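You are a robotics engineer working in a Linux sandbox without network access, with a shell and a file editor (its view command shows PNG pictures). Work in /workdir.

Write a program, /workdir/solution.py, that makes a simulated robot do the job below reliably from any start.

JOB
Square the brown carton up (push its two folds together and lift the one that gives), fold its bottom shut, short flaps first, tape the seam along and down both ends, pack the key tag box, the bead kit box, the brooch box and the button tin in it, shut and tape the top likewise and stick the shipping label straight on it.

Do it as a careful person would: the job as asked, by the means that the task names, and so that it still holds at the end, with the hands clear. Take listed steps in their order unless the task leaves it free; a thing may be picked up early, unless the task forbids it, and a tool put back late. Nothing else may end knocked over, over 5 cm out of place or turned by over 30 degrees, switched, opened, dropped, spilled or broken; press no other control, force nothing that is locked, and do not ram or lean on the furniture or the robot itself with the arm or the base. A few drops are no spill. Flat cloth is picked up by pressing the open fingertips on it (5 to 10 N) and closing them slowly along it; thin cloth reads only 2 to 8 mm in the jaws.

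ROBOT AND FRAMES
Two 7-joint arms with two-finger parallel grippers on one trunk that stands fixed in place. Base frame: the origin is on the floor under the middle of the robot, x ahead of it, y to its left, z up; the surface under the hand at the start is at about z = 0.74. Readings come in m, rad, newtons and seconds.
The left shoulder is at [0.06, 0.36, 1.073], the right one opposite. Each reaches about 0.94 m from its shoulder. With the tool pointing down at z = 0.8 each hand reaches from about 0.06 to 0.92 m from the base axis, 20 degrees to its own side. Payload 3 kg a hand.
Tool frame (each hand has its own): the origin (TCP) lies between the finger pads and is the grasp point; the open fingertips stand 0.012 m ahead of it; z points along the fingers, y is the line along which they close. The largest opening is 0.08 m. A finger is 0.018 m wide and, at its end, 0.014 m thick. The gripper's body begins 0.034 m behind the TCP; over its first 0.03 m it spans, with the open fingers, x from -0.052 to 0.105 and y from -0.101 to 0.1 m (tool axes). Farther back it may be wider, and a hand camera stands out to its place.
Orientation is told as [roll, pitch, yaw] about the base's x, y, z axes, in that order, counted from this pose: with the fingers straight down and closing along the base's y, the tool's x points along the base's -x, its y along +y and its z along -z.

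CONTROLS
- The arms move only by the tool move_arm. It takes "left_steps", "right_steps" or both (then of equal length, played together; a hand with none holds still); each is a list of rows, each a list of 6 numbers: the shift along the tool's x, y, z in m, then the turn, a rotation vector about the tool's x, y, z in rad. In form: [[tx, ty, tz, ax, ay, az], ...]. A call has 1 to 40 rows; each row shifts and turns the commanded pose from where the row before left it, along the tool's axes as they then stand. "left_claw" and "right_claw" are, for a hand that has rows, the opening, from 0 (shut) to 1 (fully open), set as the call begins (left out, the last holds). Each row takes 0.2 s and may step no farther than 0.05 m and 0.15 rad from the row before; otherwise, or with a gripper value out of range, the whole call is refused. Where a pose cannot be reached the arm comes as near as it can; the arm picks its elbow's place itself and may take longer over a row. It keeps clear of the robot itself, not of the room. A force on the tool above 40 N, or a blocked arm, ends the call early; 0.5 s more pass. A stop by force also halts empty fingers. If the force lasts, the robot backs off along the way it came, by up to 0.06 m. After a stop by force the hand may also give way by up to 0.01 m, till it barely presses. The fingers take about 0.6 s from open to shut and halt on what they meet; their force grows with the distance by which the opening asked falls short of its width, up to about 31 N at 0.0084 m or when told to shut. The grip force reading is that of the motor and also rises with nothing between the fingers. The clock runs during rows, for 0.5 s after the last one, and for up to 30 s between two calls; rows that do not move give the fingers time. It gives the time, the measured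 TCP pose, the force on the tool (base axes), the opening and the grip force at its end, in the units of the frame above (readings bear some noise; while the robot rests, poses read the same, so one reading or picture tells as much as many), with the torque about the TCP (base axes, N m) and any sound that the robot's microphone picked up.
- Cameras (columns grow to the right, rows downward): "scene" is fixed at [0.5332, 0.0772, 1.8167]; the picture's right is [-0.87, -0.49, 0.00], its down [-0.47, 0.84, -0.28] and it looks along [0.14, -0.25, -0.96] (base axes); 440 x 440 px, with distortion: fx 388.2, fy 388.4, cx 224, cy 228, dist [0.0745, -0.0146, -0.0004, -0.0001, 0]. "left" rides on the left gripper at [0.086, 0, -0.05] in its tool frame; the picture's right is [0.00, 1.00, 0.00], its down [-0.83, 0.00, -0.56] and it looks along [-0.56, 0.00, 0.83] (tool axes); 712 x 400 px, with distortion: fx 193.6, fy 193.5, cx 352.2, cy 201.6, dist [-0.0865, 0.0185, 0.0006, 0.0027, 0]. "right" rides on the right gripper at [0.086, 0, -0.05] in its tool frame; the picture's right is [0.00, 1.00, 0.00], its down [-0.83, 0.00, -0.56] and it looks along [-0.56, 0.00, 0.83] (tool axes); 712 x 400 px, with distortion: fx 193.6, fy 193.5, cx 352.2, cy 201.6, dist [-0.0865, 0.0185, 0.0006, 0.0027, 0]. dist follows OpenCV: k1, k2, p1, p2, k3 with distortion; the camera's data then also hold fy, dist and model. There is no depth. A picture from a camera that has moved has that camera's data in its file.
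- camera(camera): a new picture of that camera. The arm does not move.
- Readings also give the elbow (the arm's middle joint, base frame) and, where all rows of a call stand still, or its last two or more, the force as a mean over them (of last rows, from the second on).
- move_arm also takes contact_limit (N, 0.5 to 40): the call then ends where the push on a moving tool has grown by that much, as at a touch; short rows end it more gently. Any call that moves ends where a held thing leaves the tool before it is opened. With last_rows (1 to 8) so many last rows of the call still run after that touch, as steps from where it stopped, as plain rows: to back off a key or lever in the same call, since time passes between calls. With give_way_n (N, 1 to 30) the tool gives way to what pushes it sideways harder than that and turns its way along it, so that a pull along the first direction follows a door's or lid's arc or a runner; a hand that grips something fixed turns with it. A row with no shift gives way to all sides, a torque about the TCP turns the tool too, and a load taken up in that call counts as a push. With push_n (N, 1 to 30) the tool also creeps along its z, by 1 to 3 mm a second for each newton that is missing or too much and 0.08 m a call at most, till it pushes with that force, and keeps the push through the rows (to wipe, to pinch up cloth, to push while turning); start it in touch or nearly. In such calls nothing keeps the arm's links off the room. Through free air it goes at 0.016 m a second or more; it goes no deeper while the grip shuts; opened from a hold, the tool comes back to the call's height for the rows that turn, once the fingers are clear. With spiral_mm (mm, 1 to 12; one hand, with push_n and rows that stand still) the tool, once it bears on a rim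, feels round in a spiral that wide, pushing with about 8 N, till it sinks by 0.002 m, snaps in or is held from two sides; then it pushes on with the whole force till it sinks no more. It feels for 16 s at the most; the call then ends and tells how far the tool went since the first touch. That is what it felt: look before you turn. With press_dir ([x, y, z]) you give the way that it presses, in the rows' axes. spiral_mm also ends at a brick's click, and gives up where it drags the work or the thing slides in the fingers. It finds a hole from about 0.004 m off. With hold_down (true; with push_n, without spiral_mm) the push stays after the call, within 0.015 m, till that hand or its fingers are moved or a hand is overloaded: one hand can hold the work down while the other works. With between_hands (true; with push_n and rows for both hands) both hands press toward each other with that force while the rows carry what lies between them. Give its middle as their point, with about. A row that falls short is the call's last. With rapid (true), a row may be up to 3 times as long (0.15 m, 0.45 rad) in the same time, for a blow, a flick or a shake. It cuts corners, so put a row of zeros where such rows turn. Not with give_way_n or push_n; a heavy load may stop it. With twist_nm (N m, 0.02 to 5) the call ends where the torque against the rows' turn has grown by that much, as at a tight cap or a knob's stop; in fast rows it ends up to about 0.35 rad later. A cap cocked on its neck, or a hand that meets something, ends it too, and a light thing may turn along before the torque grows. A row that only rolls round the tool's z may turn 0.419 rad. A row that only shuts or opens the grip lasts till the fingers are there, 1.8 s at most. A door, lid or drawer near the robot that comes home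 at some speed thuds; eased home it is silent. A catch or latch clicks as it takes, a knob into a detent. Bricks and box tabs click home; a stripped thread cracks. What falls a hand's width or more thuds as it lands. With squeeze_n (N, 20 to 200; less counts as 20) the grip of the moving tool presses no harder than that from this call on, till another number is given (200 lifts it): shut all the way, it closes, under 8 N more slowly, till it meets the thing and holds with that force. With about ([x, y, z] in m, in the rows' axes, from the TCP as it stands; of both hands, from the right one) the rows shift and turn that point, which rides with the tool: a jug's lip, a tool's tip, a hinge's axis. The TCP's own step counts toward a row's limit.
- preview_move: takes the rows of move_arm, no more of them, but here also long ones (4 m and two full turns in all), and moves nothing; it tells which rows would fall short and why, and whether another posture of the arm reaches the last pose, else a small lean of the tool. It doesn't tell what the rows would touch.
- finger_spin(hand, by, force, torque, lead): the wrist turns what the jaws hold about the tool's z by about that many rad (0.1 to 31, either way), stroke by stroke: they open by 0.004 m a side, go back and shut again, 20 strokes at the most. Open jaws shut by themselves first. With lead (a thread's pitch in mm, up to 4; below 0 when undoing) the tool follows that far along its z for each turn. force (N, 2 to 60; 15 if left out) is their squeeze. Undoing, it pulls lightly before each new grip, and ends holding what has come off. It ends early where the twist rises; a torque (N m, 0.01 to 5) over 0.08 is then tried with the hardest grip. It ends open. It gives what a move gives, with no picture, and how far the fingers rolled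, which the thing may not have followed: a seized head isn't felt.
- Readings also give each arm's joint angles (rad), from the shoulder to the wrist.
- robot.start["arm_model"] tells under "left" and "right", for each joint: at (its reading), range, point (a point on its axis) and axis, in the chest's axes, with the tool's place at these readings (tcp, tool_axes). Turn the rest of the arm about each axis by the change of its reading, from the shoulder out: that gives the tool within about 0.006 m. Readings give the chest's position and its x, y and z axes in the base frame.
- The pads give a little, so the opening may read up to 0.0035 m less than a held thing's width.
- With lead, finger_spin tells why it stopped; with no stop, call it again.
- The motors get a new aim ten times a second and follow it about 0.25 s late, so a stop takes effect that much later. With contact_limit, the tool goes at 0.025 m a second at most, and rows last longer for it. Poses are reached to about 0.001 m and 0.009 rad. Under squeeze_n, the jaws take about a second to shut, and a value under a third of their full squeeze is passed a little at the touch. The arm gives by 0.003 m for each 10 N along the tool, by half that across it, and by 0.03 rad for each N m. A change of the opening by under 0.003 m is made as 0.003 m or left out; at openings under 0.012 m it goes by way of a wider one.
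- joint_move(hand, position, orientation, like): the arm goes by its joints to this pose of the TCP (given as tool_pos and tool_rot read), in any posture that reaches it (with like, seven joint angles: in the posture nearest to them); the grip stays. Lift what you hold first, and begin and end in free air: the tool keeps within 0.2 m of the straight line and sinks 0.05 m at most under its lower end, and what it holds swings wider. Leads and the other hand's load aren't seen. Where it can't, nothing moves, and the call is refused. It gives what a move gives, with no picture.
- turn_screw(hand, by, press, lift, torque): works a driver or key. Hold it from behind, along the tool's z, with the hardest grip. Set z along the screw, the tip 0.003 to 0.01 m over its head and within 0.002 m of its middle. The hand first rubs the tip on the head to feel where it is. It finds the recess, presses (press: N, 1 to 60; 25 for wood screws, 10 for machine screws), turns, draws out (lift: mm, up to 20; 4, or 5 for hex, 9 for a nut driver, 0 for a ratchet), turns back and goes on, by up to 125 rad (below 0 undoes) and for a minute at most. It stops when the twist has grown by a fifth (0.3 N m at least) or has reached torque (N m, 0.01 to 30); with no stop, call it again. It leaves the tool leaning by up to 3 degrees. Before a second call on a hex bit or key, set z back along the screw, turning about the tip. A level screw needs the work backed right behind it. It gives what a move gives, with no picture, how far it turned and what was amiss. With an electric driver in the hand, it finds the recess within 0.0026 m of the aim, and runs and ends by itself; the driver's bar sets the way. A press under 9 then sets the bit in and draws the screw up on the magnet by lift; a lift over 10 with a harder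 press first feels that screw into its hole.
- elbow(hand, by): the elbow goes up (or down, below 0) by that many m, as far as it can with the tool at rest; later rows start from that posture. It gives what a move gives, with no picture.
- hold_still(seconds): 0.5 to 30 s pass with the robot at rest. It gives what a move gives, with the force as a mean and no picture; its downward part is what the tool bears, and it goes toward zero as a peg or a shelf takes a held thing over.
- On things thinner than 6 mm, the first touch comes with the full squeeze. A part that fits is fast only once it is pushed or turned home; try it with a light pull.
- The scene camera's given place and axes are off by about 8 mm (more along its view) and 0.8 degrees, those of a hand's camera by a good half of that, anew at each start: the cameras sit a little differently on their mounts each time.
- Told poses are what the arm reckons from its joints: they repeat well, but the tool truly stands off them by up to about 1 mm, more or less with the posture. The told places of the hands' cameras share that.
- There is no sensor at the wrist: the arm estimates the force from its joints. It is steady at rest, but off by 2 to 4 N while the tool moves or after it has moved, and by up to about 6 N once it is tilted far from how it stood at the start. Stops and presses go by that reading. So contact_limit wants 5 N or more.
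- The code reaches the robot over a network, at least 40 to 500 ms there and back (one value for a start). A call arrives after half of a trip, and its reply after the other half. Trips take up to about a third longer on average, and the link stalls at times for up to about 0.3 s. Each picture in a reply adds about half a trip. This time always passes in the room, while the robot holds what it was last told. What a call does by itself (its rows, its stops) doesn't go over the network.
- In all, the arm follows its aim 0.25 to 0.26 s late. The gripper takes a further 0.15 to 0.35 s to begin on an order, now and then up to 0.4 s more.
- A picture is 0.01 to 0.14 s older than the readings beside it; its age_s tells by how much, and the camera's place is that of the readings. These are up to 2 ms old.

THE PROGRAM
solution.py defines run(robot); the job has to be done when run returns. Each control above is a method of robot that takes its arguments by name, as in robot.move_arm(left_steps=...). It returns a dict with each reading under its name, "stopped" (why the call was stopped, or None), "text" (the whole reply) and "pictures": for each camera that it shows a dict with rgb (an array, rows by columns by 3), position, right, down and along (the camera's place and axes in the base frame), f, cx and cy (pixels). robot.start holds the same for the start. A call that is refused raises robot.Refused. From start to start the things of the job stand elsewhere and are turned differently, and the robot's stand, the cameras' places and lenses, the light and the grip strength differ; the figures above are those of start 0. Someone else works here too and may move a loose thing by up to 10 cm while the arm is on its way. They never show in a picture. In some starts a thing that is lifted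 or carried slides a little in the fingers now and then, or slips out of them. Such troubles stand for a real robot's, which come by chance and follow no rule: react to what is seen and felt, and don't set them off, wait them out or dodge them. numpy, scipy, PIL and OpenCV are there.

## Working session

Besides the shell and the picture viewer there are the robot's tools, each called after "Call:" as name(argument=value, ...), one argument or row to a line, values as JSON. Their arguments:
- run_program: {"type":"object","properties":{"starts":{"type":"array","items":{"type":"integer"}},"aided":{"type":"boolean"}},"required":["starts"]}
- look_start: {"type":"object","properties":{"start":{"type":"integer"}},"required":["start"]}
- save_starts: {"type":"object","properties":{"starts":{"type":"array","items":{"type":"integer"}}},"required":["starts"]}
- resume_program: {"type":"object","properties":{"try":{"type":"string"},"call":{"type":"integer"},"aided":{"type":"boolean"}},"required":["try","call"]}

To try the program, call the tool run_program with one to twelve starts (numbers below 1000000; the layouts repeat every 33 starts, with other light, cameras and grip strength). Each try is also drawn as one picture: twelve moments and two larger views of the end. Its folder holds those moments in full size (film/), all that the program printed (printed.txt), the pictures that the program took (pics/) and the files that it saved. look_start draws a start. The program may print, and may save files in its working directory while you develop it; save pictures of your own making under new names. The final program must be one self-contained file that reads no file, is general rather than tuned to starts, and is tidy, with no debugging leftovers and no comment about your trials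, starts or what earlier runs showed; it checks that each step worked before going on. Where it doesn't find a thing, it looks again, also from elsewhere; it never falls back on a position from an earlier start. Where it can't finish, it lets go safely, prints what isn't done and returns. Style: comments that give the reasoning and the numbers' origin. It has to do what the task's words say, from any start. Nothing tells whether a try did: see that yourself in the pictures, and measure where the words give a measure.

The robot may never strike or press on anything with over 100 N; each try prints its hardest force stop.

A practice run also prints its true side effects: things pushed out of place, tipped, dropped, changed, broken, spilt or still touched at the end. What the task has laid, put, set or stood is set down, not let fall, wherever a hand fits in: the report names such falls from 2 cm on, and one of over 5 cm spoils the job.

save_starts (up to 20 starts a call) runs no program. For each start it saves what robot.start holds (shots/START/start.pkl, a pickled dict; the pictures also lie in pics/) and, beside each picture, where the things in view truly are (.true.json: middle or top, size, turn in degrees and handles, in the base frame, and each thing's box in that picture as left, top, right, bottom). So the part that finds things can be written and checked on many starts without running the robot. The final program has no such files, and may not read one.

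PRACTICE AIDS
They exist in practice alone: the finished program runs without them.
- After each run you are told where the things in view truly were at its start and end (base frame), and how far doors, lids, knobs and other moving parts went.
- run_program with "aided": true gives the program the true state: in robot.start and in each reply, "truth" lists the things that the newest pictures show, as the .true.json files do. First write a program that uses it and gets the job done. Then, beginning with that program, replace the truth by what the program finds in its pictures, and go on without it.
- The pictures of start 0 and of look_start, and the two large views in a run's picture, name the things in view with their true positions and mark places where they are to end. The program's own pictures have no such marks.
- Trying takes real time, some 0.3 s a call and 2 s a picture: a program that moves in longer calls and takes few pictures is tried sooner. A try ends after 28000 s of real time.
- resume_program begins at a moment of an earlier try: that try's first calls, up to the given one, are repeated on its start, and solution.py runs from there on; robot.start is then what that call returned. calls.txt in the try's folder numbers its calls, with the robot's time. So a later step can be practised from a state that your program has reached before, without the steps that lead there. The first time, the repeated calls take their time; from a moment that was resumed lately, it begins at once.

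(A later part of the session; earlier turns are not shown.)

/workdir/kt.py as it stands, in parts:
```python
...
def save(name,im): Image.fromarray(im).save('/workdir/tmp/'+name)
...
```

```bash
cd /workdir; cat src/b_arm.py; cat tmp/rp.py; cat mk.sh; ls dev; ls runs | tail -60
```

```text
# ---------------------------------------------------------------- the arms
# The rows of move_arm are followed by the least joint motion, so where the joints end up depends on
# the posture that a path is begun in. Paths are therefore rehearsed on this model of the arm (link
# lengths and ranges as in robot.start["arm_model"], the ranges less 0.035 rad that the arm keeps off).

HANDS = ('left', 'right')
DOWN = np.diag([-1., 1., -1.])          # the tool's axes at orientation [0, 0, 0]
JOINT_LOW = vec(-2.862, -1.728, -2.862, 0.105, -2.862, -0.576, -3.648)
JOINT_HIGH = vec(2.862, 1.728, 2.862, 3.037, 2.862, 3.124, 2.077)
SHOULDER = {'left': vec(0.06, 0.36, 1.073), 'right': vec(0.06, -0.36, 1.073)}
MIRROR = {'left': vec(-1, 1, -1, 1, -1, 1, -1), 'right': np.ones(7)}
LINKS = np.array([(0, 0, 0), (0, 0, 0), (0, 0, 0.316), (0.0825, 0, 0), (-0.0825, 0, 0.384), (0, 0, 0),
                  (-0.088, 0, 0.107)])
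FLANGE = 0.1                            # from the last joint to the TCP
SAFE_HEIGHT = 1.1                       # a hand is clear of all that stands on the table from here up


def spins(k, angles):
    """Rotations about the coordinate axis k by an array of angles in rad."""
    i, j = (k + 1) % 3, (k + 2) % 3
    R = np.zeros(np.shape(angles) + (3, 3))
    R[..., k, k] = 1
    R[..., i, i] = R[..., j, j] = np.cos(angles)
    R[..., j, i] = np.sin(angles)
    R[..., i, j] = -np.sin(angles)
    return R


def chain(hand, Q):
    """For postures Q (n x 7): the tool's axes and place, and each joint's place and axis."""
    R, p = np.eye(3)[None], np.tile(SHOULDER[hand], (len(Q), 1))
    places, directions = [], []
    for i in range(7):
        k = 1 if i % 2 else 2
        p = p + R @ LINKS[i]
        R = R @ spins(k, Q[:, i] * MIRROR[hand][i])
        places.append(p)
        directions.append(R[:, :, k] * MIRROR[hand][i])
    return R, p + R[:, :, 2] * FLANGE, np.stack(places, 1), np.stack(directions, 1)


def postures(hand, T, samples=48):
    """Postures that reach T: the last joint is sampled and the other six follow in closed form."""
    q7 = np.tile(np.linspace(JOINT_LOW[6], JOINT_HIGH[6], samples), 2)
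    branch = np.repeat([1., -1.], samples)
    R6 = T[:3, :3] @ spins(2, -q7 * MIRROR[hand][6])
    reach = SHOULDER[hand] - T[:3, 3] + R6 @ (LINKS[6] + UP * FLANGE)
    upper, fore = LINKS[2] + LINKS[3], LINKS[4]
    a, b = np.linalg.norm(upper), np.linalg.norm(fore)
    with np.errstate(invalid='ignore'):
        q4 = (np.pi - np.arccos((a * a + b * b - (reach * reach).sum(1)) / (2 * a * b))
              + np.arctan2(upper[0], upper[2]) + np.arctan2(-fore[0], fore[2]))
        v4 = spins(1, -q4) @ -upper - fore
        v6 = np.einsum('nji,nj->ni', R6, reach)
        q6 = np.arctan2(-v6[:, 0], v6[:, 2]) + branch * np.arccos(v4[:, 2] / np.hypot(v6[:, 0], v6[:, 2]))
    q6 = wrap(q6 - 1.3, 2 * np.pi) + 1.3
    u = np.einsum('nij,nj->ni', spins(1, q6), v6)
    q5 = wrap(np.arctan2(v4[:, 1], v4[:, 0]) - np.arctan2(u[:, 1], u[:, 0]), 2 * np.pi)
    S = R6 @ spins(1, -q6) @ spins(2, -q5) @ spins(1, -q4)
    Q = np.vstack([np.c_[np.arctan2(s * S[:, 1, 2], s * S[:, 0, 2]), s * np.arccos(np.clip(S[:, 2, 2], -1, 1)),
                         np.arctan2(s * S[:, 2, 1], -s * S[:, 2, 0]), q4, q5, q6, q7 * MIRROR[hand][6]]
                   for s in (1, -1)]) * MIRROR[hand]
    return Q[np.isfinite(Q).all(1)]


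def freedom(hand, Q, avoid=()):
    """What is left of each range, in rad, and of the room round elbow and forearm (0.2 m count as 1 rad): the
    room to the trunk, to the table and to the boxes in `avoid`, each given by its frame and half sizes."""
    left = np.minimum(Q - JOINT_LOW, JOINT_HIGH - Q)
    left[:, 3] = np.minimum(left[:, 3], Q[:, 3] - 0.6)      # the arm is straight at 0.47 rad
    _, _, places, directions = chain(hand, Q)
    elbow, wrist = places[:, 3], places[:, 4]
    # The forearm is 0.05 m thick round these points; toward the wrist it is cranked to the inner side.
    forearm = np.array([wrist + MIRROR[hand][0] * (aside * directions[:, 5] - back * directions[:, 4])
                        for back, aside in ((0, -0.02), (0, 0.08), (0.1, 0.07), (0.2, 0.04))])
    room = [np.hypot(*elbow[:, :2].T) - 0.2, elbow[:, 2] - 0.88, np.hypot(*wrist[:, :2].T) - 0.25,
            forearm[..., 2].min(0) - TABLE - 0.05]
    room += [np.linalg.norm(np.maximum(np.abs(at(inv(frame), forearm)) - half, 0), axis=2).min(0) - 0.05
             for frame, half in avoid]
    return np.c_[left, 5 * np.transpose(room)]


def follow(hand, Q, path, avoid=()):
    """Yields postures, joint places and freedoms along the path as the arm would go it from each of Q."""
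    Q = np.array(Q, float).reshape(-1, 7)
    for T in densify(path):
        before = Q
        for _ in range(2):
            R, p, places, directions = chain(hand, Q)
            D = T[:3, :3] @ R.transpose(0, 2, 1)
            error = np.c_[T[:3, 3] - p, 0.15 * (D[:, 2, 1] - D[:, 1, 2]), 0.15 * (D[:, 0, 2] - D[:, 2, 0]),
                          0.15 * (D[:, 1, 0] - D[:, 0, 1])]
            J = np.concatenate([np.cross(directions, p[:, None] - places), 0.3 * directions], 2)
            Q = Q + (J @ np.linalg.solve(J.transpose(0, 2, 1) @ J + 2.5e-5 * np.eye(6), error[..., None]))[..., 0]
        # Near a singular posture the joints race or the tool falls behind; both count as lost freedom.
        yield Q, places, np.c_[freedom(hand, Q, avoid), 2 * (0.5 - np.abs(Q - before).max(1)),
                               1 - 250 * np.linalg.norm(error, axis=1)]


def rehearse(hand, Q, path, avoid=()):
    """The least freedom along the path for each starting posture; below 0 the path is not followed."""
    return np.min([free.min(1) for _, _, free in follow(hand, Q, path, avoid)], 0)


def rated_postures(hand, path, avoid=()):
    """The postures that the path can be begun in, and the least freedom that it leaves each of them."""
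    Q = postures(hand, path[0])
    Q = Q[freedom(hand, Q).min(1) > -0.1]
    if not len(Q):
        return Q, np.zeros(0)
    least = rehearse(hand, Q, path, avoid)
    # The arm won't keep to the rehearsal exactly, so the postures nearby must not do much worse.
    return Q, np.minimum(least, np.where(np.abs(Q[:, None] - Q).max(2) < 0.3, least + 0.4, 9).min(1))


class Arms:
    """Moves the hands along paths of absolute poses and keeps the newest readings."""

    def __init__(self, robot):
        self.robot, self.now, self.fixtures, self.sounds = robot, robot.start, [], ''
        self.aim = {hand: self.measured(hand) for hand in HANDS}

    def measured(self, hand):
        tilt = Rotation.from_euler('xyz', self.now[hand + '_tool_rot']).as_matrix()
        return pose(self.now[hand + '_tool_pos'], tilt @ DOWN)

    def force(self, hand):
        return np.array(self.now[hand + '_contact_force'])

    def width(self, hand):
        return self.now[hand + '_width']

    def holds(self, hand):
        return self.now[hand + '_gripper_force'] > 10 and self.width(hand) > 0.015

    def joints(self, hand):
        return np.array(self.now[hand + '_joint angles'])

    def move(self, paths, step=0.04, spin=7, opening=None, dwell=0, **options):
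        """Takes each hand of `paths` through its poses, in step with the other, in rows of at most `step`
        and `spin`. Returns whether a touch that was asked for ended the move."""
        paths = {hand: [path] if isinstance(path, np.ndarray) else path for hand, path in paths.items()}
        dense = {hand: [self.aim[hand]] for hand in paths}
        for goals in zip(*paths.values()):
            n = max(pieces(dense[hand][-1], goal, step, spin) for hand, goal in zip(paths, goals))
            for hand, goal in zip(paths, goals):
                begin = dense[hand][-1]
                dense[hand] += [blend(begin, goal, (i + 1) / n) for i in range(n)]
        dense = {hand: path + [path[-1]] * dwell for hand, path in dense.items()}
        claws = {hand + '_claw': float(np.clip(gap / 0.08, 0, 1)) for hand, gap in (opening or {}).items()}
        for first in range(0, len(next(iter(dense.values()))) - 1, 40):
            part = {hand: path[first:first + 41] for hand, path in dense.items()}
            steps = {hand + '_steps': [self.row(A, B) for A, B in zip(path, path[1:])] for hand, path in part.items()}
            self.now = self.robot.move_arm(**steps, **claws, **options)
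            claws = {}
            if self.arrive({hand: path[-1] for hand, path in part.items()}, 'contact_limit' in options):
                return True
        return False

    def arrive(self, goals, touch=False):
        """Takes note of how a move ended. Gives whether it was by a touch, and raises what else has stopped it."""
        stopped = self.now['stopped']
        # The arm gives 0.3 mm a newton; what lies beyond twice that was not reached.
        short = [hand for hand, T in goals.items() if angle_between(self.measured(hand), T) > 4
                 or distance(self.measured(hand), T) > 0.006 + np.linalg.norm(self.force(hand)) / 1500]
        self.aim.update({hand: self.measured(hand) if short else T for hand, T in goals.items()})
        self.sounds += ''.join(line for line in self.now['text'].splitlines() if line.startswith('heard'))
        if stopped:     # a stop also takes the push off a hand that holds still
            self.aim = {hand: self.measured(hand) for hand in HANDS}
        if stopped and 'left the tool' in stopped:
            raise Slipped('what was held has left the hand')
        if stopped and not touch:
            raise Trouble(stopped)
        if short and not stopped:
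            raise Hindered('the %s hand fell short' % short[0])
        return bool(stopped)

    @staticmethod
    def row(A, B):
        D = inv(A) @ B
        return [float(v) for v in (*D[:3, 3], *Rotation.from_matrix(D[:3, :3]).as_rotvec())]

    def grip(self, opening, **options):
        self.move({hand: self.aim[hand] for hand in opening}, opening=opening, **options)

    def swing(self, hand, T, posture):
        """Goes to T in the given posture, by the joints."""
        orientation = Rotation.from_matrix(T[:3, :3] @ DOWN).as_euler('xyz')
        try:
            self.now = self.robot.joint_move(hand=hand, position=T[:3, 3].tolist(), orientation=orientation.tolist(),
                                             like=posture.tolist())
        except self.robot.Refused:
            raise Hindered('the %s arm finds no way' % hand)
        self.arrive({hand: T})

    @staticmethod
    def overhead(hand, T):
        """The pose from which T is come down on: at a safe height, and no farther out than is easily reached."""
        wrist = at(T, (0, 0, -0.2)) + UP * max(0., SAFE_HEIGHT - T[2, 3])
        out = (wrist - SHOULDER[hand]) * (1, 1, 0)
        excess = max(0., np.linalg.norm(out) - np.sqrt(max(0.68 ** 2 - (wrist[2] - SHOULDER[hand][2]) ** 2, 0.1)))
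        return shifted(T, wrist - at(T, (0, 0, -0.2)) - excess * unit(out))

    def round_trip(self, hand, path):
        return [self.overhead(hand, path[0]), *path, self.overhead(hand, path[-1])]

    def ease(self, hand, path, avoid=()):
        """The freedom that a path leaves the arm at best."""
        return rated_postures(hand, self.round_trip(hand, path), [*self.fixtures, *avoid])[1].max(initial=-9)

    def easiest(self, hand, paths, avoid=(), enough=9):
        """The number of the first path that leaves the arm enough freedom, or of the one that leaves it most."""
        return int(np.argmax([min(self.ease(hand, path, avoid), enough) for path in paths]))

    def ease_now(self, hand, path, avoid=()):
        """The freedom that a path leaves the arm if it is gone from the present posture."""
        return rehearse(hand, self.joints(hand), [self.aim[hand]] + path, [*self.fixtures, *avoid])[0]

    def swivel(self, hand, path):
        """Moves the elbow round, while the hand keeps its place, if that makes a hard path easier."""
        turned = self.joints(hand) + np.outer(sweep(-1, 1, 0.1), np.eye(7)[2])
        *_, (Q, _, _) = follow(hand, turned, [self.aim[hand]] * 6)
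        least = rehearse(hand, Q, [self.aim[hand]] + path, self.fixtures)
        # A smaller change is safer, and so is a posture whose neighbours do well, too.
        merit = np.minimum(ndimage.minimum_filter1d(least, 3), 0.3) - 0.1 * np.abs(Q - self.joints(hand)).max(1)
        if self.ease_now(hand, path) < min(0.1, merit.max() - 0.05):
            with suppress(Hindered):
                self.swing(hand, self.aim[hand], Q[merit.argmax()])

    def rise(self, hand):
        """Takes a hand up out of the work. If a joint comes to its end on the way, a turn of the hand frees it."""
        with suppress(Hindered):
            self.move({hand: self.overhead(hand, self.aim[hand])})
        if self.aim[hand][2, 3] < SAFE_HEIGHT - 0.04:
            goals = [self.overhead(hand, self.aim[hand] @ pose(rotation=turn(axis, angle)))
                     for angle in (-20, 20, -40, 40) for axis in np.eye(3)]
            self.move({hand: max(goals, key=lambda goal: self.ease_now(hand, [goal]))})

    def prepare(self, hand, path, avoid=()):
        """Brings a hand over the beginning of a path, in a posture that can go all of it and leave it again.
        The arm keeps its posture unless another one is clearly better, or unless it gets stuck on the way."""
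        trip = self.round_trip(hand, path)
        direct = self.ease_now(hand, [self.overhead(hand, self.aim[hand])] + trip, avoid)
        best = -9 if direct > 0.45 else self.ease(hand, path, avoid)
        if direct > best - min(0.15, abs(best) / 4):
            with suppress(Hindered):
                self.move({hand: [self.overhead(hand, self.aim[hand]), trip[0]]})
                return
        Q, merits = rated_postures(hand, trip, [*self.fixtures, *avoid])
        if not len(Q):
            raise Hindered('the %s arm does not reach so far' % hand)
        self.rise(hand)
        for _ in range(3):      # the robot may find no way; then a posture that is almost as good has its turn
            posture = Q[merits.argmax()]
            with suppress(Hindered):
                return self.swing(hand, trip[0], posture)
            merits = merits - abs(merits.max()) / 2 * (np.abs(Q - posture).max(1) < 1)
        raise Hindered('the %s arm finds no way' % hand)

    def prepare_all(self, paths, middle, avoid=()):
        """Prepares the hands in turn, first the one nearest to the middle, unless the other arm is in its way."""
        order = sorted(paths, key=lambda hand: np.linalg.norm(self.aim[hand][:2, 3] - middle))
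        try:
            for hand in order:
                self.prepare(hand, paths[hand], avoid)
        except Hindered:
            for hand in order[::-1]:
                self.prepare(hand, paths[hand], avoid)


exec(open('/workdir/rec.py').read())
def pic(run,name):
    f='/workdir/runs/%s/pics/%s'%(run,name); p=json.load(open(f+'.json')); p['rgb']=np.array(Image.open(f+'.png').convert('RGB')); return p
def names(run): return sorted((f.split('/')[-1][:-4] for f in glob.glob('/workdir/runs/%s/pics/*.png'%run) if 'scene' not in f),key=lambda n:int(n.split('_')[0]))
def surveyed(run):
    """a job after the survey of a clean run"""
    N=names(run); job=Job.__new__(Job); job.mounts={h:np.zeros(6) for h in HANDS}; job.half={n:h for n,(_,h) in GOODS.items()}
    job.views={h:View(h,pic(run,'000_'+h),job.mounts) for h in HANDS}; rest=iter(N[2:]); job.arms=type('A',(),{})()
    job.view=lambda n:View(n.split('_')[1],pic(run,n),job.mounts,job.views[n.split('_')[1]].table)
    job.look=lambda poses:[job.view(next(rest)) for _ in poses]; job.survey(); return job
#!/bin/bash
# mk.sh [last step] [run_dir step] [extra dev file]: builds a development solution.py
cd /workdir
python3 - "$@" <<'PY'
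import sys,glob,base64,zlib,pickle,ast
a=sys.argv[1:]; last=int(a[0]) if a else 99; state=''
if len(a)>2:
    f=glob.glob('runs/%s*/state_%02d.pkl'%(a[1],int(a[2])))[0]; raw=open(f,'rb').read(); state=base64.b64encode(zlib.compress(raw)).decode()
    print('resume',f.split('/')[1],'call',pickle.loads(raw)['n'])
s=''.join(open(f).read() for f in sorted(glob.glob('src/*.py'))+['dev/hooks.py','dev/drive.py']+a[3:])+'LAST=%d\nSTATE=%r\n'%(last,state)
ast.parse(s); open('solution.py','w').write(s)
PY
aik.py
cam.py
core.py
dA.py
dB.py
dC.py
drive.py
drops.py
e1.py
e10.py
e11.py
e12.py
e13.py
e14.py
e15.py
e16.py
e17.py
e18.py
e19.py
e2.py
e20.py
e21.py
e22.py
e23.py
e24.py
e25.py
e26.py
e3.py
e4.py
e5.py
e6.py
e7.py
e8.py
e9.py
gd.py
hooks.py
kin.py
lab.py
lib0.py
ph.py
plan.py
probe.py
q1.py
q2.py
q3.py
s1.py
trace.py
x1.py
x2.py
x3.py
x4.py
x5.py
x6.py
x7.py
x8.py
120_start11
121_start10
121_start12
121_start14
121_start5
121_start6
121_start8
122_start8
123_start8
124_start14
125_start14
126_start14
127_start14
128_start14
129_start14
129_start15
129_start16
129_start17
129_start5
129_start8
130_start13
130_start20
130_start21
130_start23
130_start25
130_start26
130_start28
130_start29
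130_start30
130_start31
130_start32
130_start4
131_start31
132_start31
133_start19
133_start21
133_start23
133_start27
133_start28
133_start30
133_start31
133_start9
134_start21
135_start21
136_start21
137_start100
137_start101
137_start102
137_start103
138_start104
138_start105
138_start106
138_start107
138_start108
139_start105
140_start109
140_start110
140_start111
140_start112
140_start113
```

```bash
cd /workdir; cat tmp/mkstate.py; cat dev/hooks.py dev/drive.py; for d in runs/1[1-4][0-9]_*; do if grep -q "packed, taped and labelled\|step 10\|labelling" $d/printed.txt 2>/dev/null; then echo $d $(ls $d/pics/*.png | wc -l) $(tail -1 $d/printed.txt | cut -c1-60); fi; done
```

```text
exec(open('/workdir/tmp/rp.py').read())
job=surveyed('138_start105'); S=pickle.load(open('/workdir/runs/133_start21/state_05.pkl','rb'))
d={k:v for k,v in job.__dict__.items() if k not in('views','arms','view','look')}
d.update(flat=None,site=vec(0.585,-0.11),box=level(0.584,-0.111,ON_FLAPS,-53),bottom=0,flaps=vec(88,88,52,52),former=[],gun_state='astray')
for n,p in (('key tag box',(0.694,0.213,-10)),('bead kit box',(0.506,0.32,0)),('brooch box',(0.581,0.24,0)),('button tin',(0.478,0.22,0))): d['goods'][n]=level(*p[:2],d['goods'][n][2,3],p[2])
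S.update(job=d,tables=[job.views[h].table for h in HANDS],n=529); pickle.dump(S,open('/workdir/runs/138_start105/state_05.pkl','wb'))
import pickle, json, time
LOG=open('log.txt','a')
def fmt(x):
    if isinstance(x,np.ndarray): return '['+' '.join(('%.4f'%v).rstrip('0').rstrip('.') for v in x.ravel())+']'
    if isinstance(x,float): return '%.4g'%x
    return str(x)
def log(*a):
    print(*[fmt(x) for x in a],file=LOG); LOG.flush()
class Proxy:
    """logs each call"""
    def __init__(s,robot,base=0):
        s.r=robot; s.start=robot.start; s.Refused=robot.Refused; s.n=base; s.k=0; s.truth={}; s.fresh=[]; s.note(robot.start); s.quiet=False
    def note(s,r):
        if r.get('truth') is not None:
            s.fresh=[t['name'].replace('brown carton ','') for t in r['truth']]
            for n,t in zip(s.fresh,r['truth']): s.truth[n]=t
    def __getattr__(s,name):
        def f(**kw):
            try: r=getattr(s.r,name)(**kw)
            except s.Refused as e:
                log('  REFUSED',name,str(e)[:200]); s.n+=1; raise
            s.n+=1
            if name=='camera': s.k+=1; s.note(r); return r
            if name=='preview_move': return r
            hs=[h for h in HANDS if h+'_steps' in kw or kw.get('hand')==h]
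            out='#%d t%.0f %s'%(s.n,r['time_s'],'' if name=='move_arm' else name)
            for h in hs:
                out+=' %s %s F%s w%.4f'%(h[0].upper(),fmt(np.round(r[h+'_tool_pos'],3)),fmt(np.round(r[h+'_contact_force'],1)),r[h+'_width'])
                out+=' q'+fmt(np.round(r[h+'_joint angles'],2))
            extra=[l for l in r['text'].split('\n') if l and not l.startswith(('time_s','left','right','chest','stops so far'))]
            log(out,('>> '+' | '.join(extra)[:200]) if extra else '')
            return r
        return f
    def tell(s,c='scene',tag=''):
        s.camera(camera=c); T=s.truth; out=[]
        for n in s.fresh:
            if 'now' in T[n]: out.append('%s=%.0f'%(''.join(w[0] for w in n.split()),T[n]['now']))
        out.sort()
        for n in ('brown carton','red tape gun'):
            if n in s.fresh: out.append('%s %s yaw %s tilt %s'%(n.split()[-1],T[n]['centre'],T[n]['yaw'],T[n]['tilt']))
        log('  TRUTH#%d'%s.n,tag,' '.join(out))
import base64, zlib, traceback, sys
P=None; RECORD=[]; SUP=[0]; USE_TRUTH=False
def _wrapfit():
    global fit
    f=fit
    def g(*a,**k):
        r=f(*a,**k); SUP[0]=r[1]; return r
    fit=g
_wrapfit()
_picture=Job.picture
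def picture(self,hand):
    v=_picture(self,hand); v.n=P.n; v.k=P.k-1; v.truth={n:P.truth[n] for n in P.fresh}; return v
Job.picture=picture
def seen_truth(views):
    T={}
    for v in views: T.update(getattr(v,'truth',{}))
    return T
def record(name,views,args,res):
    RECORD.append(dict(name=name,ordinals=[getattr(v,'k',0) for v in views],pics=[(getattr(v,'n',0),v.hand) for v in views],mounts={h:m.copy() for h,m in views[0].mounts.items()},tables={v.hand:v.table for v in views},args=args,res=res,truth=seen_truth(views)))
    pickle.dump(RECORD,open('record.pkl','wb'))
def errtext(F,c,yaw,per):
    if F is None: return 'NONE s%.2f'%SUP[0]
    return 'e %.1f %.1f %.1f s%.2f'%(*(1000*(F[:2,3]-np.array(c[:2]))),wrap(heading(F[:3,0])-yaw,per),SUP[0])
def rigid(fname,truthof):
    f=globals()[fname]
    def g(views,table,*a,**k):
        F=f(views,table,*a,**k); t=truthof(seen_truth(views),*a); record(fname,views,(a,k),F)
        log('  SEE#%d'%P.n,fname[5:],*a[:1]*(fname=='find_good'),'at',None if F is None else np.round(np.r_[F[:2,3],heading(F[:3,0])],3),errtext(F,*t) if t else 's%.2f'%SUP[0])
        return F
    globals()[fname]=g
def t_flat(T):
    if 'brown carton' in T: t=T['brown carton']; return at(level(*t['centre'],t['yaw']),(0.075,0,0)),t['yaw'],360
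def t_named(n,add=0,per=360):
    return lambda T:(T[n]['centre'],T[n]['yaw']+add,per) if n in T else None
rigid('find_flat',lambda T,*a:t_flat(T)); rigid('find_gun',t_named('red tape gun')); rigid('find_label',t_named('shipping label',90))
rigid('find_good',lambda T,n,h:t_named(n,90*('brooch' in n),180 if 'tin' not in n else 1e-3)(T))
_ffg=find_fallen_gun
def find_fallen_gun(views,table):
    F=_ffg(views,table); record('find_fallen_gun',views,(table,),F); t=seen_truth(views).get('red tape gun')
    log('  SEE#%d'%P.n,'fallen','NONE' if F is None else '%s ypr %s'%(fmt(np.round(F[:3,3],3)),fmt(np.round(Rotation.from_matrix(F[:3,:3]).as_euler('ZYX',degrees=True)))),'s%.2f'%SUP[0],'true',t and (t['centre'],t['yaw'],t['tilt']))
    return F
_ffo=find_fallen_good
def find_fallen_good(views,table,name):
    F=_ffo(views,table,name); record('find_fallen_good',views,(table,name),F); t=seen_truth(views).get(name)
    log('  SEE#%d'%P.n,'fallen',name,'NONE' if F is None else '%s x %s z %s'%(fmt(np.round(F[:3,3],3)),fmt(np.round(F[:3,0],2)),fmt(np.round(F[:3,2],2))),'s%.2f'%SUP[0],'true',t and (t['centre'],t['yaw'],t['tilt']))
    return F
_way_home=Job.way_home
def way_home(self,gun,turning):
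    p=_way_home(self,gun,turning)
    if p is None: log('  PLAN none')
    else:
        g=inv(gun)@p[1]; L=inv(self.gun)@p[-2]@inv(g); log('  PLAN grip',np.round(g[:3,3],3),'z',np.round(g[:3,2],2),'laid ypr',np.round(Rotation.from_matrix(L[:3,:3]).as_euler('ZYX',degrees=True)))
    return p
Job.way_home=way_home
def t_box(T,guess):
    c={n:np.array(T[n]['centre']) for n in ('brown carton','back wall','left wall','right wall') if n in T}
    if 'brown carton' in c and 'back wall' in c: m=(c['brown carton']+c['back wall'])/2
    elif 'left wall' in c and 'right wall' in c: m=(c['left wall']+c['right wall'])/2
    else: return None
    u=np.array(T['back wall']['pivot'])-c['back wall'] if 'back wall' in T else turn(UP,T['brown carton']['yaw'])[:,0] if 'brown carton' in T else c['right wall']-c['left wall']
    g=heading(guess[:3,0]); B=level(*m,g+wrap(heading(u)-g,180)); fl={}
    for n,t in T.items():
        if n.endswith('flap'):
            p=at(inv(B),t['pivot'])
            if p[2]>0.03: fl[max(FLAPS,key=lambda f:np.dot(FLAPS[f],p[:2]/(END,SIDE)))]=t['now']
    walls=[T[n]['now'] for n in ('left wall','back wall','right wall') if n in T]
    return B,[fl.get(f,np.nan) for f in FLAPS],walls
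_find_carton=find_carton
def find_carton(views,frame_of,guess,upper,lower):
    res=_find_carton(views,frame_of,guess,upper,lower); t=t_box(seen_truth(views),guess); lying=frame_of(guess,0)[2,2]<0.5
    record('find_carton',views,(lying,guess,np.array(upper),lower),res); upper=upper[0]
    out='NONE s%.2f'%SUP[0] if res is None else 'at %s skew %.0f flaps %s'%(fmt(np.round(np.r_[res[0][:2,3],heading(res[0][:3,0])],3)),res[1],fmt(np.round(res[2])))
    if t:
        B,fl,walls=t; out+=' '+errtext(None if res is None else res[0],B[:3,3],heading(B[:3,0]),180)+' true z%.3f %s walls %s'%(B[2,3],fmt(np.round(fl)),fmt(np.round(walls)))
        if USE_TRUTH:
            good=level(*B[:2,3],guess[2,3],heading(B[:3,0]))
            if res is None or distance(res[0],good)>0.004 or angle_between(res[0],good)>3: out+=' USED TRUTH'; res=(good,0,np.array(upper,float))
            if not lying: res=(res[0],res[1],np.where(np.isfinite(fl),fl,upper))
    elif res is not None: out+=' s%.2f'%SUP[0]
    log('  SEE#%d'%P.n,'tube' if lying else 'box',out)
    return res
def logged(fname,text):
    f=globals()[fname]
    def g(view,*a):
        r=f(view,*a); V=[view] if isinstance(view,View) else list(view); record(fname,V,a,r); log('  CHECK#%d'%P.n,fname,text(view,r,*a)); return r
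    globals()[fname]=g
def _t(views,r,box,end):
    points = at(box, [[(end * x, y, TOP) for x in sweep(0, 0.1, 0.01)] for y in (-0.008, 0.008, -0.05, 0.05)])
    reds = [view.read(view.tint[..., 0], view.pixels(points)) for view in views]
    return '%d %s share %.2f'%(end,r,np.any([red[:2] > red[2:] + 0.07 for red in reds], 0).mean())
logged('taped',_t)
logged('in_box',lambda view,r,box,name:'%s %d'%(name[:4],r))
logged('on_feeder',lambda view,r,label:'%s %.2f'%(r,np.nanmedian(view.read(view.light,view.pixels(at(label,[[(x,y,0) for x in sweep(-0.02,0.05,0.005)] for y in sweep(-0.03,0.03,0.005)]))))))
logged('find_stuck_label',lambda V,r,goal:'NONE s%.2f'%SUP[0] if r is None else 'off %s %.1f s%.2f'%(fmt(np.round((inv(goal)@r)[:2,3],3)),heading((inv(goal)@r)[:3,0]),SUP[0]))
_run_tape=Job.run_tape
def gun_in_hand(self,tag):
    P.camera(camera='right')
    if 'red tape gun' in P.fresh:
        t=P.truth['red tape gun']; G=self.arms.measured('right')@inv(GUN_GRIP)
        log('  INHAND#%d'%P.n,tag,np.round(1000*at(inv(G),t['centre']),1),'tilt',t['tilt'],'told %.1f'%np.degrees(np.arccos(G[2,2])))
def run_tape(self):
    gun_in_hand(self,'before'); _run_tape(self); gun_in_hand(self,'after')
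Job.run_tape=run_tape
def save_state(job,k):
    d={n:v for n,v in job.__dict__.items() if n not in ('robot','arms','views')}
    pickle.dump(dict(job=d,tables=[v.table for v in job.views.values()],aim=job.arms.aim,now={k:v for k,v in job.arms.now.items() if k not in('pictures','truth')},n=P.n,step=k),open('state_%02d.pkl'%k,'wb'))
def restore(robot):
    global P
    S=pickle.loads(zlib.decompress(base64.b64decode(STATE))) if STATE else None
    P=Proxy(robot,S['n'] if S else 0)
    if S:
        job=Job.__new__(Job); job.__dict__.update(dict(leaflet=[],former=[],inside={},gun_state='at home',missed=[],handled=None,half={n:h for n,(_,h) in GOODS.items()})); job.__dict__.update(S['job']); job.robot=P; P.start=S['now']; job.arms=Arms(P); job.arms.aim=S['aim']; job.arms.fixtures=job.fixtures() if S['step'] else []; job.__dict__.setdefault('needed',work_points()+(*job.site,0))
        job.views={h:type('V',(),dict(table=t)) for h,t in zip(HANDS,S['tables'])}
        for h in HANDS: job.picture(h)
    else: job=Job(P)
    return job,S
def run(robot):
    job,S=restore(robot)
    for k,(name,step) in enumerate(job.steps()):
        if S and k<S['step'] or k>LAST: continue
        save_state(job,k); log('STEP',k,name,'call',P.n,'t%.0f'%job.arms.now['time_s'],'site',job.site)
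        def watched():
            try: step()
            except Exception as e:
                log('FAILED',name,repr(e)[:120],' < '.join('%s:%d'%(f.name,f.lineno) for f in traceback.extract_tb(e.__traceback__)[::-1][:5])); P.tell('scene'); FAILS.extend([k]*(not isinstance(e,Slipped)))
                if FAILS.count(k)>=GIVE_UP or not isinstance(e,Trouble): raise SystemError(repr(e)[:100])
                raise
        try:
            if not job.attempt(name,watched): log('GAVE UP'); return
        except SystemError as e:
            log('GAVE UP'); print('GAVE UP',name,e); return
        if k==0: log('  mounts',*[np.round(m*(1e3,1e3,1e3,57.3,57.3,57.3),2) for m in job.mounts.values()],'front %.3f'%job.front,*[np.round(np.r_[at(F,(-.15,0,-.2))[:2],h[1]],3) for F,h in job.leaflet])
    save_state(job,min(k,LAST)+1); log('DONE t%.0f'%job.arms.now['time_s'])
FAILS=[]; GIVE_UP=3
def print(*a,**k):
    import builtins
    builtins.print(*([x[:110] if isinstance(x,str) else x for x in a] if 'file' not in k else a),**k)
runs/115_start18 213 Trouble in labelling: stopped in row 1 (left hand): the forc
runs/130_start31 131 GAVE UP labelling Trouble('the label does not lie straight o
runs/137_start100 34 Not done: folding the bottom, taping the bottom, turning it
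runs/137_start101 148 The carton is packed, taped and labelled.
runs/137_start102 137 The carton is packed, taped and labelled.
runs/137_start103 111 The carton is packed, taped and labelled.
runs/138_start104 110 The carton is packed, taped and labelled.
runs/138_start105 124 Not done: taping the bottom, turning it over, packing, foldi
runs/138_start106 151 The carton is packed, taped and labelled.
runs/138_start107 111 The carton is packed, taped and labelled.
runs/138_start108 113 The carton is packed, taped and labelled.
runs/140_start109 153 The carton is packed, taped and labelled.
runs/140_start110 104 The carton is packed, taped and labelled.
runs/140_start111 111 The carton is packed, taped and labelled.
runs/140_start112 115 The carton is packed, taped and labelled.
runs/140_start113 105 The carton is packed, taped and labelled.
```

```bash
cd /workdir; cat > tmp/tails.py <<'E'
import sys,glob
from PIL import Image,ImageDraw
R=[d for a in sys.argv[1:] for d in sorted(glob.glob('/workdir/runs/%s*'%a))]
W,H=230,230; cols=4; o=Image.new('RGB',(2*W*cols,H*((len(R)+cols-1)//cols)))
for i,d in enumerate(R):
    key=lambda f:int(f.split('/')[-1].split('_')[0])
    P=sorted(glob.glob(d+'/pics/*_right.png'),key=key); L=sorted(glob.glob(d+'/pics/*_left.png'),key=key)
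    x,y=(i%cols)*2*W,(i//cols)*H
    o.paste(Image.open(L[-1]).rotate(180).crop((340,150,440,250)).resize((W,H),Image.LANCZOS),(x,y))
    o.paste(Image.open(P[-1]).rotate(180).crop((335,215,435,315)).point(lambda v:min(255,int(v*1.5))).resize((W,H),Image.LANCZOS),(x+W,y))
    ImageDraw.Draw(o).text((x+4,y+4),d.split('/')[-1],fill=(255,255,0))
o.save('/workdir/tmp/o.png')
E
python3 tmp/tails.py 140_ 138_start104 138_start106 138_start107 138_start108 137_start101 137_start102 137_start103 133_ 130_ 129_
```

```text
(no output)
```

View /workdir/tmp/o.png

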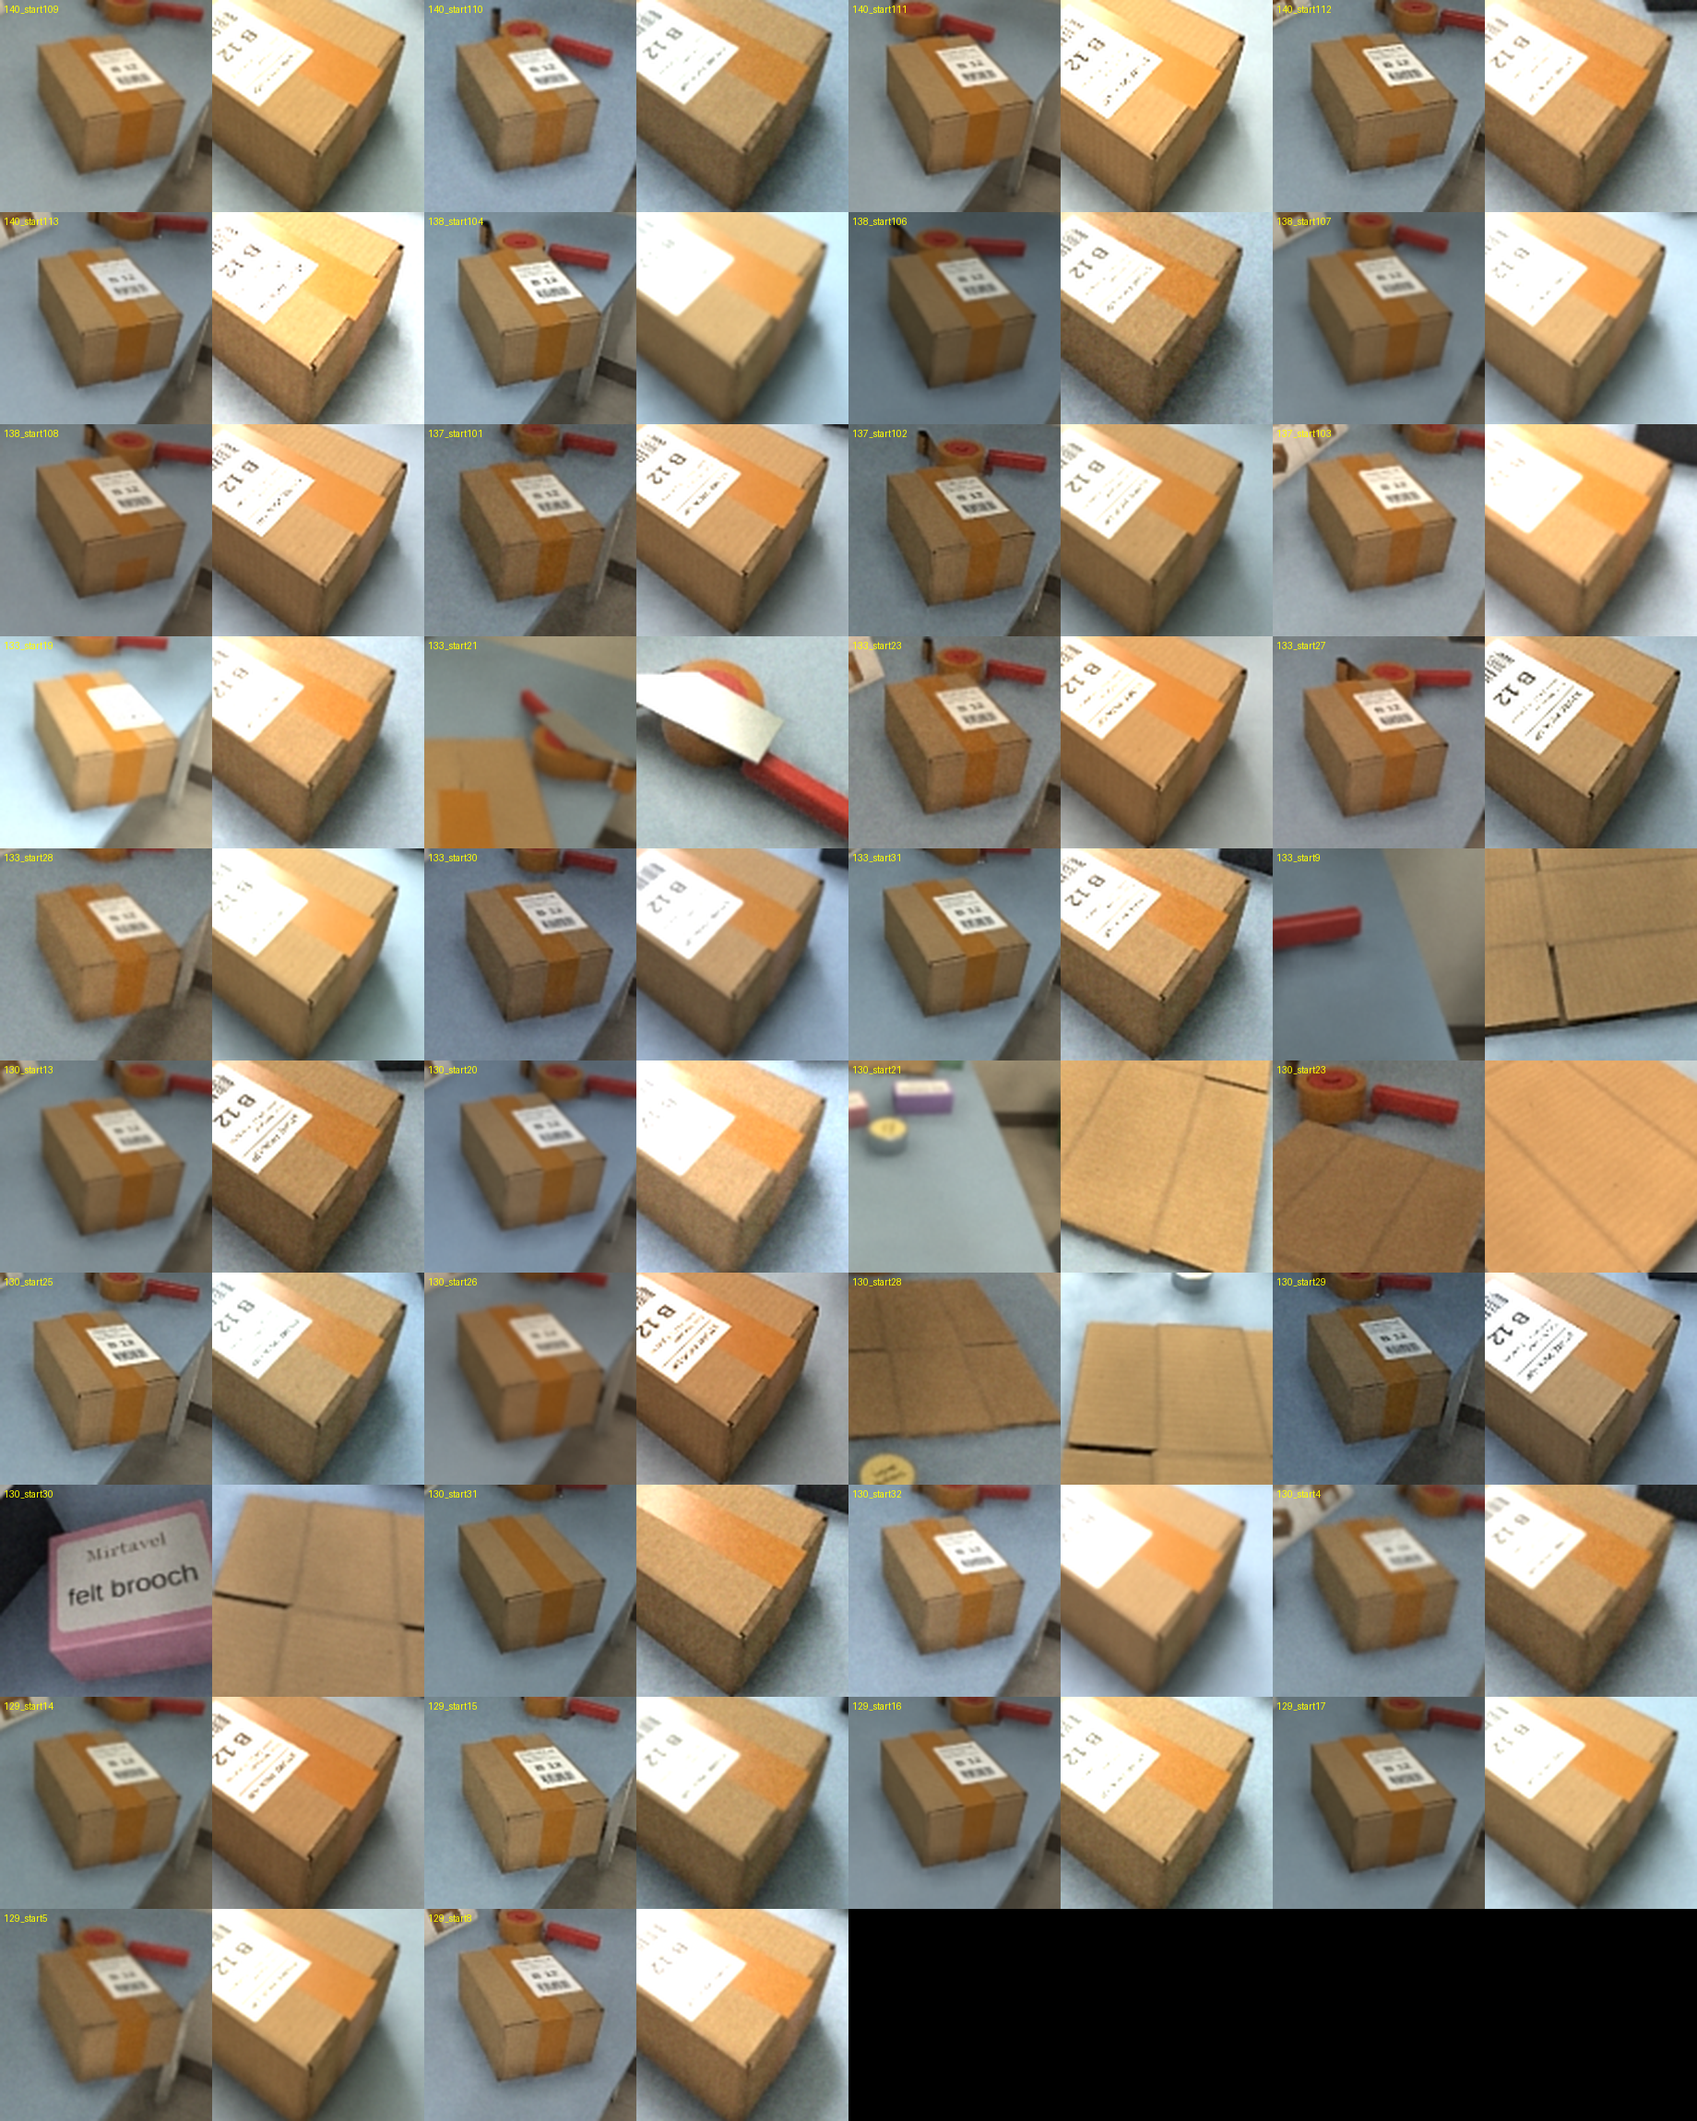

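```bash
cd /workdir; for r in 133_start23 133_start27 130_start20; do echo == $r; awk '/INHAND.*before/{p=1} p{print} /INHAND.*after/{p=0}' runs/$r/log.txt | sed 's/ q\[[^]]*\]//' | cut -c1-150 | tail -28; done
```

```text
== 133_start23
#577 t1368  R [0.712 -0.388 0.868] F[-2.5 -3.4 -5.4] w0.0221 
#578 t1369  R [0.711 -0.388 0.868] F[0.4 -8.1 -4.7] w0.0221 >> heard: rip
#579 t1372  R [0.711 -0.387 0.914] F[0.2 -6.1 -6.2] w0.0221 >> heard: snap, rip, rip
#580 t1376  R [0.637 -0.283 1.038] F[-2 -0.7 -4.3] w0.0221 
#581 t1378  R [0.637 -0.283 1.038] F[-2.4 -0.7 -4.2] w0.0221 
#582 t1379  R [0.637 -0.283 1.035] F[-2.5 -1.2 -4.4] w0.0221 
#583 t1380  R [0.636 -0.283 1.032] F[-2.1 -1.2 -4.6] w0.0221 
#584 t1382  R [0.637 -0.284 1.03] F[-1.6 -2.3 1.3] w0.0221 >> heard: rip
#585 t1383  R [0.636 -0.284 1.03] F[-1.6 -2.5 4.4] w0.0221 
#586 t1386  R [0.568 -0.191 1.029] F[-1.7 -1.1 4.5] w0.0221 >> heard: rip, rip
#587 t1389  R [0.612 -0.25 1.126] F[-3.3 -0.5 -7.3] w0.0221 >> heard: snap
  INHAND#588 after [0.8 1.6 -0.2] tilt 90 told 90.2
  INHAND#661 before [3 1 -0.9] tilt 90 told 89.8
#662 t1564  R [0.72 -0.397 0.868] F[-2.8 -2.2 -4.9] w0.0221 
#663 t1565  R [0.72 -0.396 0.868] F[-2.5 -1.7 -4.8] w0.0221 
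#664 t1566  R [0.718 -0.393 0.868] F[-2.8 -2.4 -4.7] w0.0221 
#665 t1568  R [0.716 -0.39 0.868] F[-2.7 -3.7 -4.9] w0.0221 
#666 t1569  R [0.715 -0.389 0.868] F[0.3 -7.3 -4.9] w0.0221 >> heard: rip
#667 t1570  R [0.714 -0.39 0.868] F[2.1 -8.7 -4.2] w0.0221 
#668 t1573  R [0.713 -0.389 0.914] F[1 -8 -6.9] w0.0221 >> heard: snap, rip, rip
#669 t1577  R [0.637 -0.282 1.038] F[-3.5 -1.3 -4.9] w0.0221 
#670 t1578  R [0.637 -0.282 1.038] F[-3 -1.3 -4.5] w0.0221 
#671 t1580  R [0.637 -0.283 1.036] F[-2.9 -1.5 -4.6] w0.0221 
#672 t1581  R [0.638 -0.283 1.032] F[-2.8 -1.7 -3.9] w0.0221 
#673 t1582  R [0.638 -0.283 1.032] F[-2.9 -2 3.5] w0.0221 >> heard: rip
#674 t1586  R [0.569 -0.189 1.032] F[-1.4 -1.6 3.1] w0.0221 >> heard: rip, rip
#675 t1589  R [0.613 -0.25 1.127] F[-3 0.5 -5.9] w0.0221 >> heard: snap
  INHAND#676 after [3 0.8 -1.4] tilt 90 told 90.3
== 133_start27
#926 t2180  R [0.692 -0.315 0.868] F[7.1 -8.7 -4.6] w0.0220 >> heard: rip
#927 t2183  R [0.692 -0.315 0.914] F[6.6 -9.1 -6.4] w0.0220 >> heard: snap, rip, rip
#928 t2187  R [0.616 -0.211 1.039] F[2.9 -3.6 -4.7] w0.0220 
#929 t2188  R [0.616 -0.211 1.038] F[2.9 -2.4 -4.3] w0.0220 
#930 t2189  R [0.616 -0.211 1.036] F[2.4 -1.6 -4] w0.0220 
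#931 t2191  R [0.616 -0.21 1.032] F[1.4 -1.4 -4.1] w0.0220 
#932 t2192  R [0.616 -0.211 1.03] F[2.3 -1.8 0.9] w0.0220 >> heard: rip
#933 t2193  R [0.616 -0.211 1.03] F[2.6 -2.2 4.4] w0.0220 
#934 t2197  R [0.547 -0.118 1.03] F[4.2 -3.4 4.5] w0.0220 >> heard: rip, rip
#935 t2200  R [0.591 -0.178 1.126] F[2.7 -2.8 -5] w0.0220 >> heard: snap
  INHAND#936 after [0.6 0.8 -0.5] tilt 90 told 90.1
  INHAND#1009 before [1.9 1.6 -1] tilt 89 told 89.8
#1010 t2375  R [0.702 -0.327 0.868] F[3.4 -4.3 -4.9] w0.0220 
#1011 t2376  R [0.702 -0.327 0.868] F[3.2 -4.1 -5] w0.0220 
#1012 t2378  R [0.7 -0.324 0.868] F[2.3 -4.8 -5.8] w0.0220 
#1013 t2379  R [0.697 -0.32 0.868] F[2.4 -4.2 -6.4] w0.0220 
#1014 t2380  R [0.696 -0.318 0.867] F[3.9 -6.4 -5.9] w0.0220 >> heard: rip
#1015 t2382  R [0.694 -0.318 0.869] F[7.6 -10.4 -5.9] w0.0220 
#1016 t2384  R [0.694 -0.318 0.914] F[6.9 -10 -6.5] w0.0220 >> heard: snap, rip, rip
#1017 t2389  R [0.62 -0.214 1.039] F[1.7 -3.5 -5.3] w0.0220 
#1018 t2390  R [0.62 -0.213 1.039] F[1.8 -3.4 -5] w0.0220 
#1019 t2391  R [0.62 -0.213 1.036] F[1.7 -3.3 -4.3] w0.0220 
#1020 t2392  R [0.619 -0.214 1.032] F[1.2 -2.4 -4.8] w0.0220 
#1021 t2394  R [0.619 -0.214 1.031] F[2.2 -2.2 0.5] w0.0220 >> heard: rip
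#1022 t2395  R [0.619 -0.214 1.031] F[2.4 -2.8 3.8] w0.0220 
#1023 t2399  R [0.551 -0.12 1.031] F[2.3 -4.2 2.4] w0.0220 >> heard: rip, rip
#1024 t2402  R [0.595 -0.181 1.127] F[1.8 -2.7 -5.2] w0.0220 >> heard: snap
  INHAND#1025 after [1.5 0.6 -0.6] tilt 90 told 90.2
== 130_start20
#622 t1341  R [0.722 -0.342 0.914] F[4.2 -9.3 -6.5] w0.0223 >> heard: snap, rip, rip
#623 t1346  R [0.648 -0.242 1.038] F[-1 -4 -7.7] w0.0221 
#624 t1347  R [0.648 -0.242 1.039] F[-0.2 -2.7 -7.4] w0.0221 
#625 t1348  R [0.648 -0.242 1.035] F[-1.4 -3.8 -5.7] w0.0221 
#626 t1349  R [0.648 -0.242 1.033] F[0.7 -4.5 -5.5] w0.0221 
#627 t1350  R [0.648 -0.242 1.031] F[-0.9 -3.7 -4.6] w0.0221 
#628 t1351  R [0.648 -0.242 1.03] F[0.7 -4.9 0.1] w0.0221 >> heard: rip
#629 t1355  R [0.579 -0.15 1.03] F[0 -4.6 0.1] w0.0221 >> heard: rip, rip
#630 t1358  R [0.623 -0.209 1.127] F[-0.4 -4.6 -5.7] w0.0221 >> heard: snap
  INHAND#631 after [1.1 1.1 -0.1] tilt 89 told 89.9
  INHAND#705 before [0.6 0.4 -1.1] tilt 90 told 90.1
#706 t1516  R [0.733 -0.356 0.867] F[-2.1 -4.9 -6.4] w0.0221 
#707 t1517  R [0.733 -0.356 0.868] F[-2 -4.9 -6.4] w0.0221 
#708 t1518  R [0.73 -0.353 0.868] F[-0.3 -5.3 -5.9] w0.0221 
#709 t1520  R [0.729 -0.35 0.867] F[-1 -4.2 -5.7] w0.0221 
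#710 t1521  R [0.726 -0.346 0.868] F[-0.9 -4.7 -6.2] w0.0221 
#711 t1522  R [0.724 -0.346 0.868] F[4.7 -7.9 -5.9] w0.0221 >> heard: rip
#712 t1523  R [0.724 -0.346 0.868] F[5 -9 -5.4] w0.0221 
#713 t1526  R [0.724 -0.345 0.914] F[1.1 -9.6 -6.7] w0.0221 >> heard: snap, rip, rip
#714 t1530  R [0.649 -0.242 1.039] F[-0.2 -3.4 -7.1] w0.0221 
#715 t1531  R [0.65 -0.243 1.039] F[-0.1 -3 -7.7] w0.0221 
#716 t1532  R [0.65 -0.243 1.036] F[-1.1 -3.7 -6.4] w0.0221 
#717 t1534  R [0.65 -0.242 1.033] F[-1.2 -4.7 -6.2] w0.0221 
#718 t1535  R [0.65 -0.243 1.03] F[-0.1 -4.1 -5.9] w0.0221 
#719 t1536  R [0.65 -0.243 1.029] F[0.2 -4.6 0] w0.0221 >> heard: rip
#720 t1540  R [0.58 -0.15 1.029] F[1.1 -4.4 0.7] w0.0221 >> heard: rip, rip
#721 t1542  R [0.625 -0.21 1.127] F[0 -3.9 -6.6] w0.0221 >> heard: snap
  INHAND#722 after [0.3 0.6 -1.1] tilt 90 told 90.1
```

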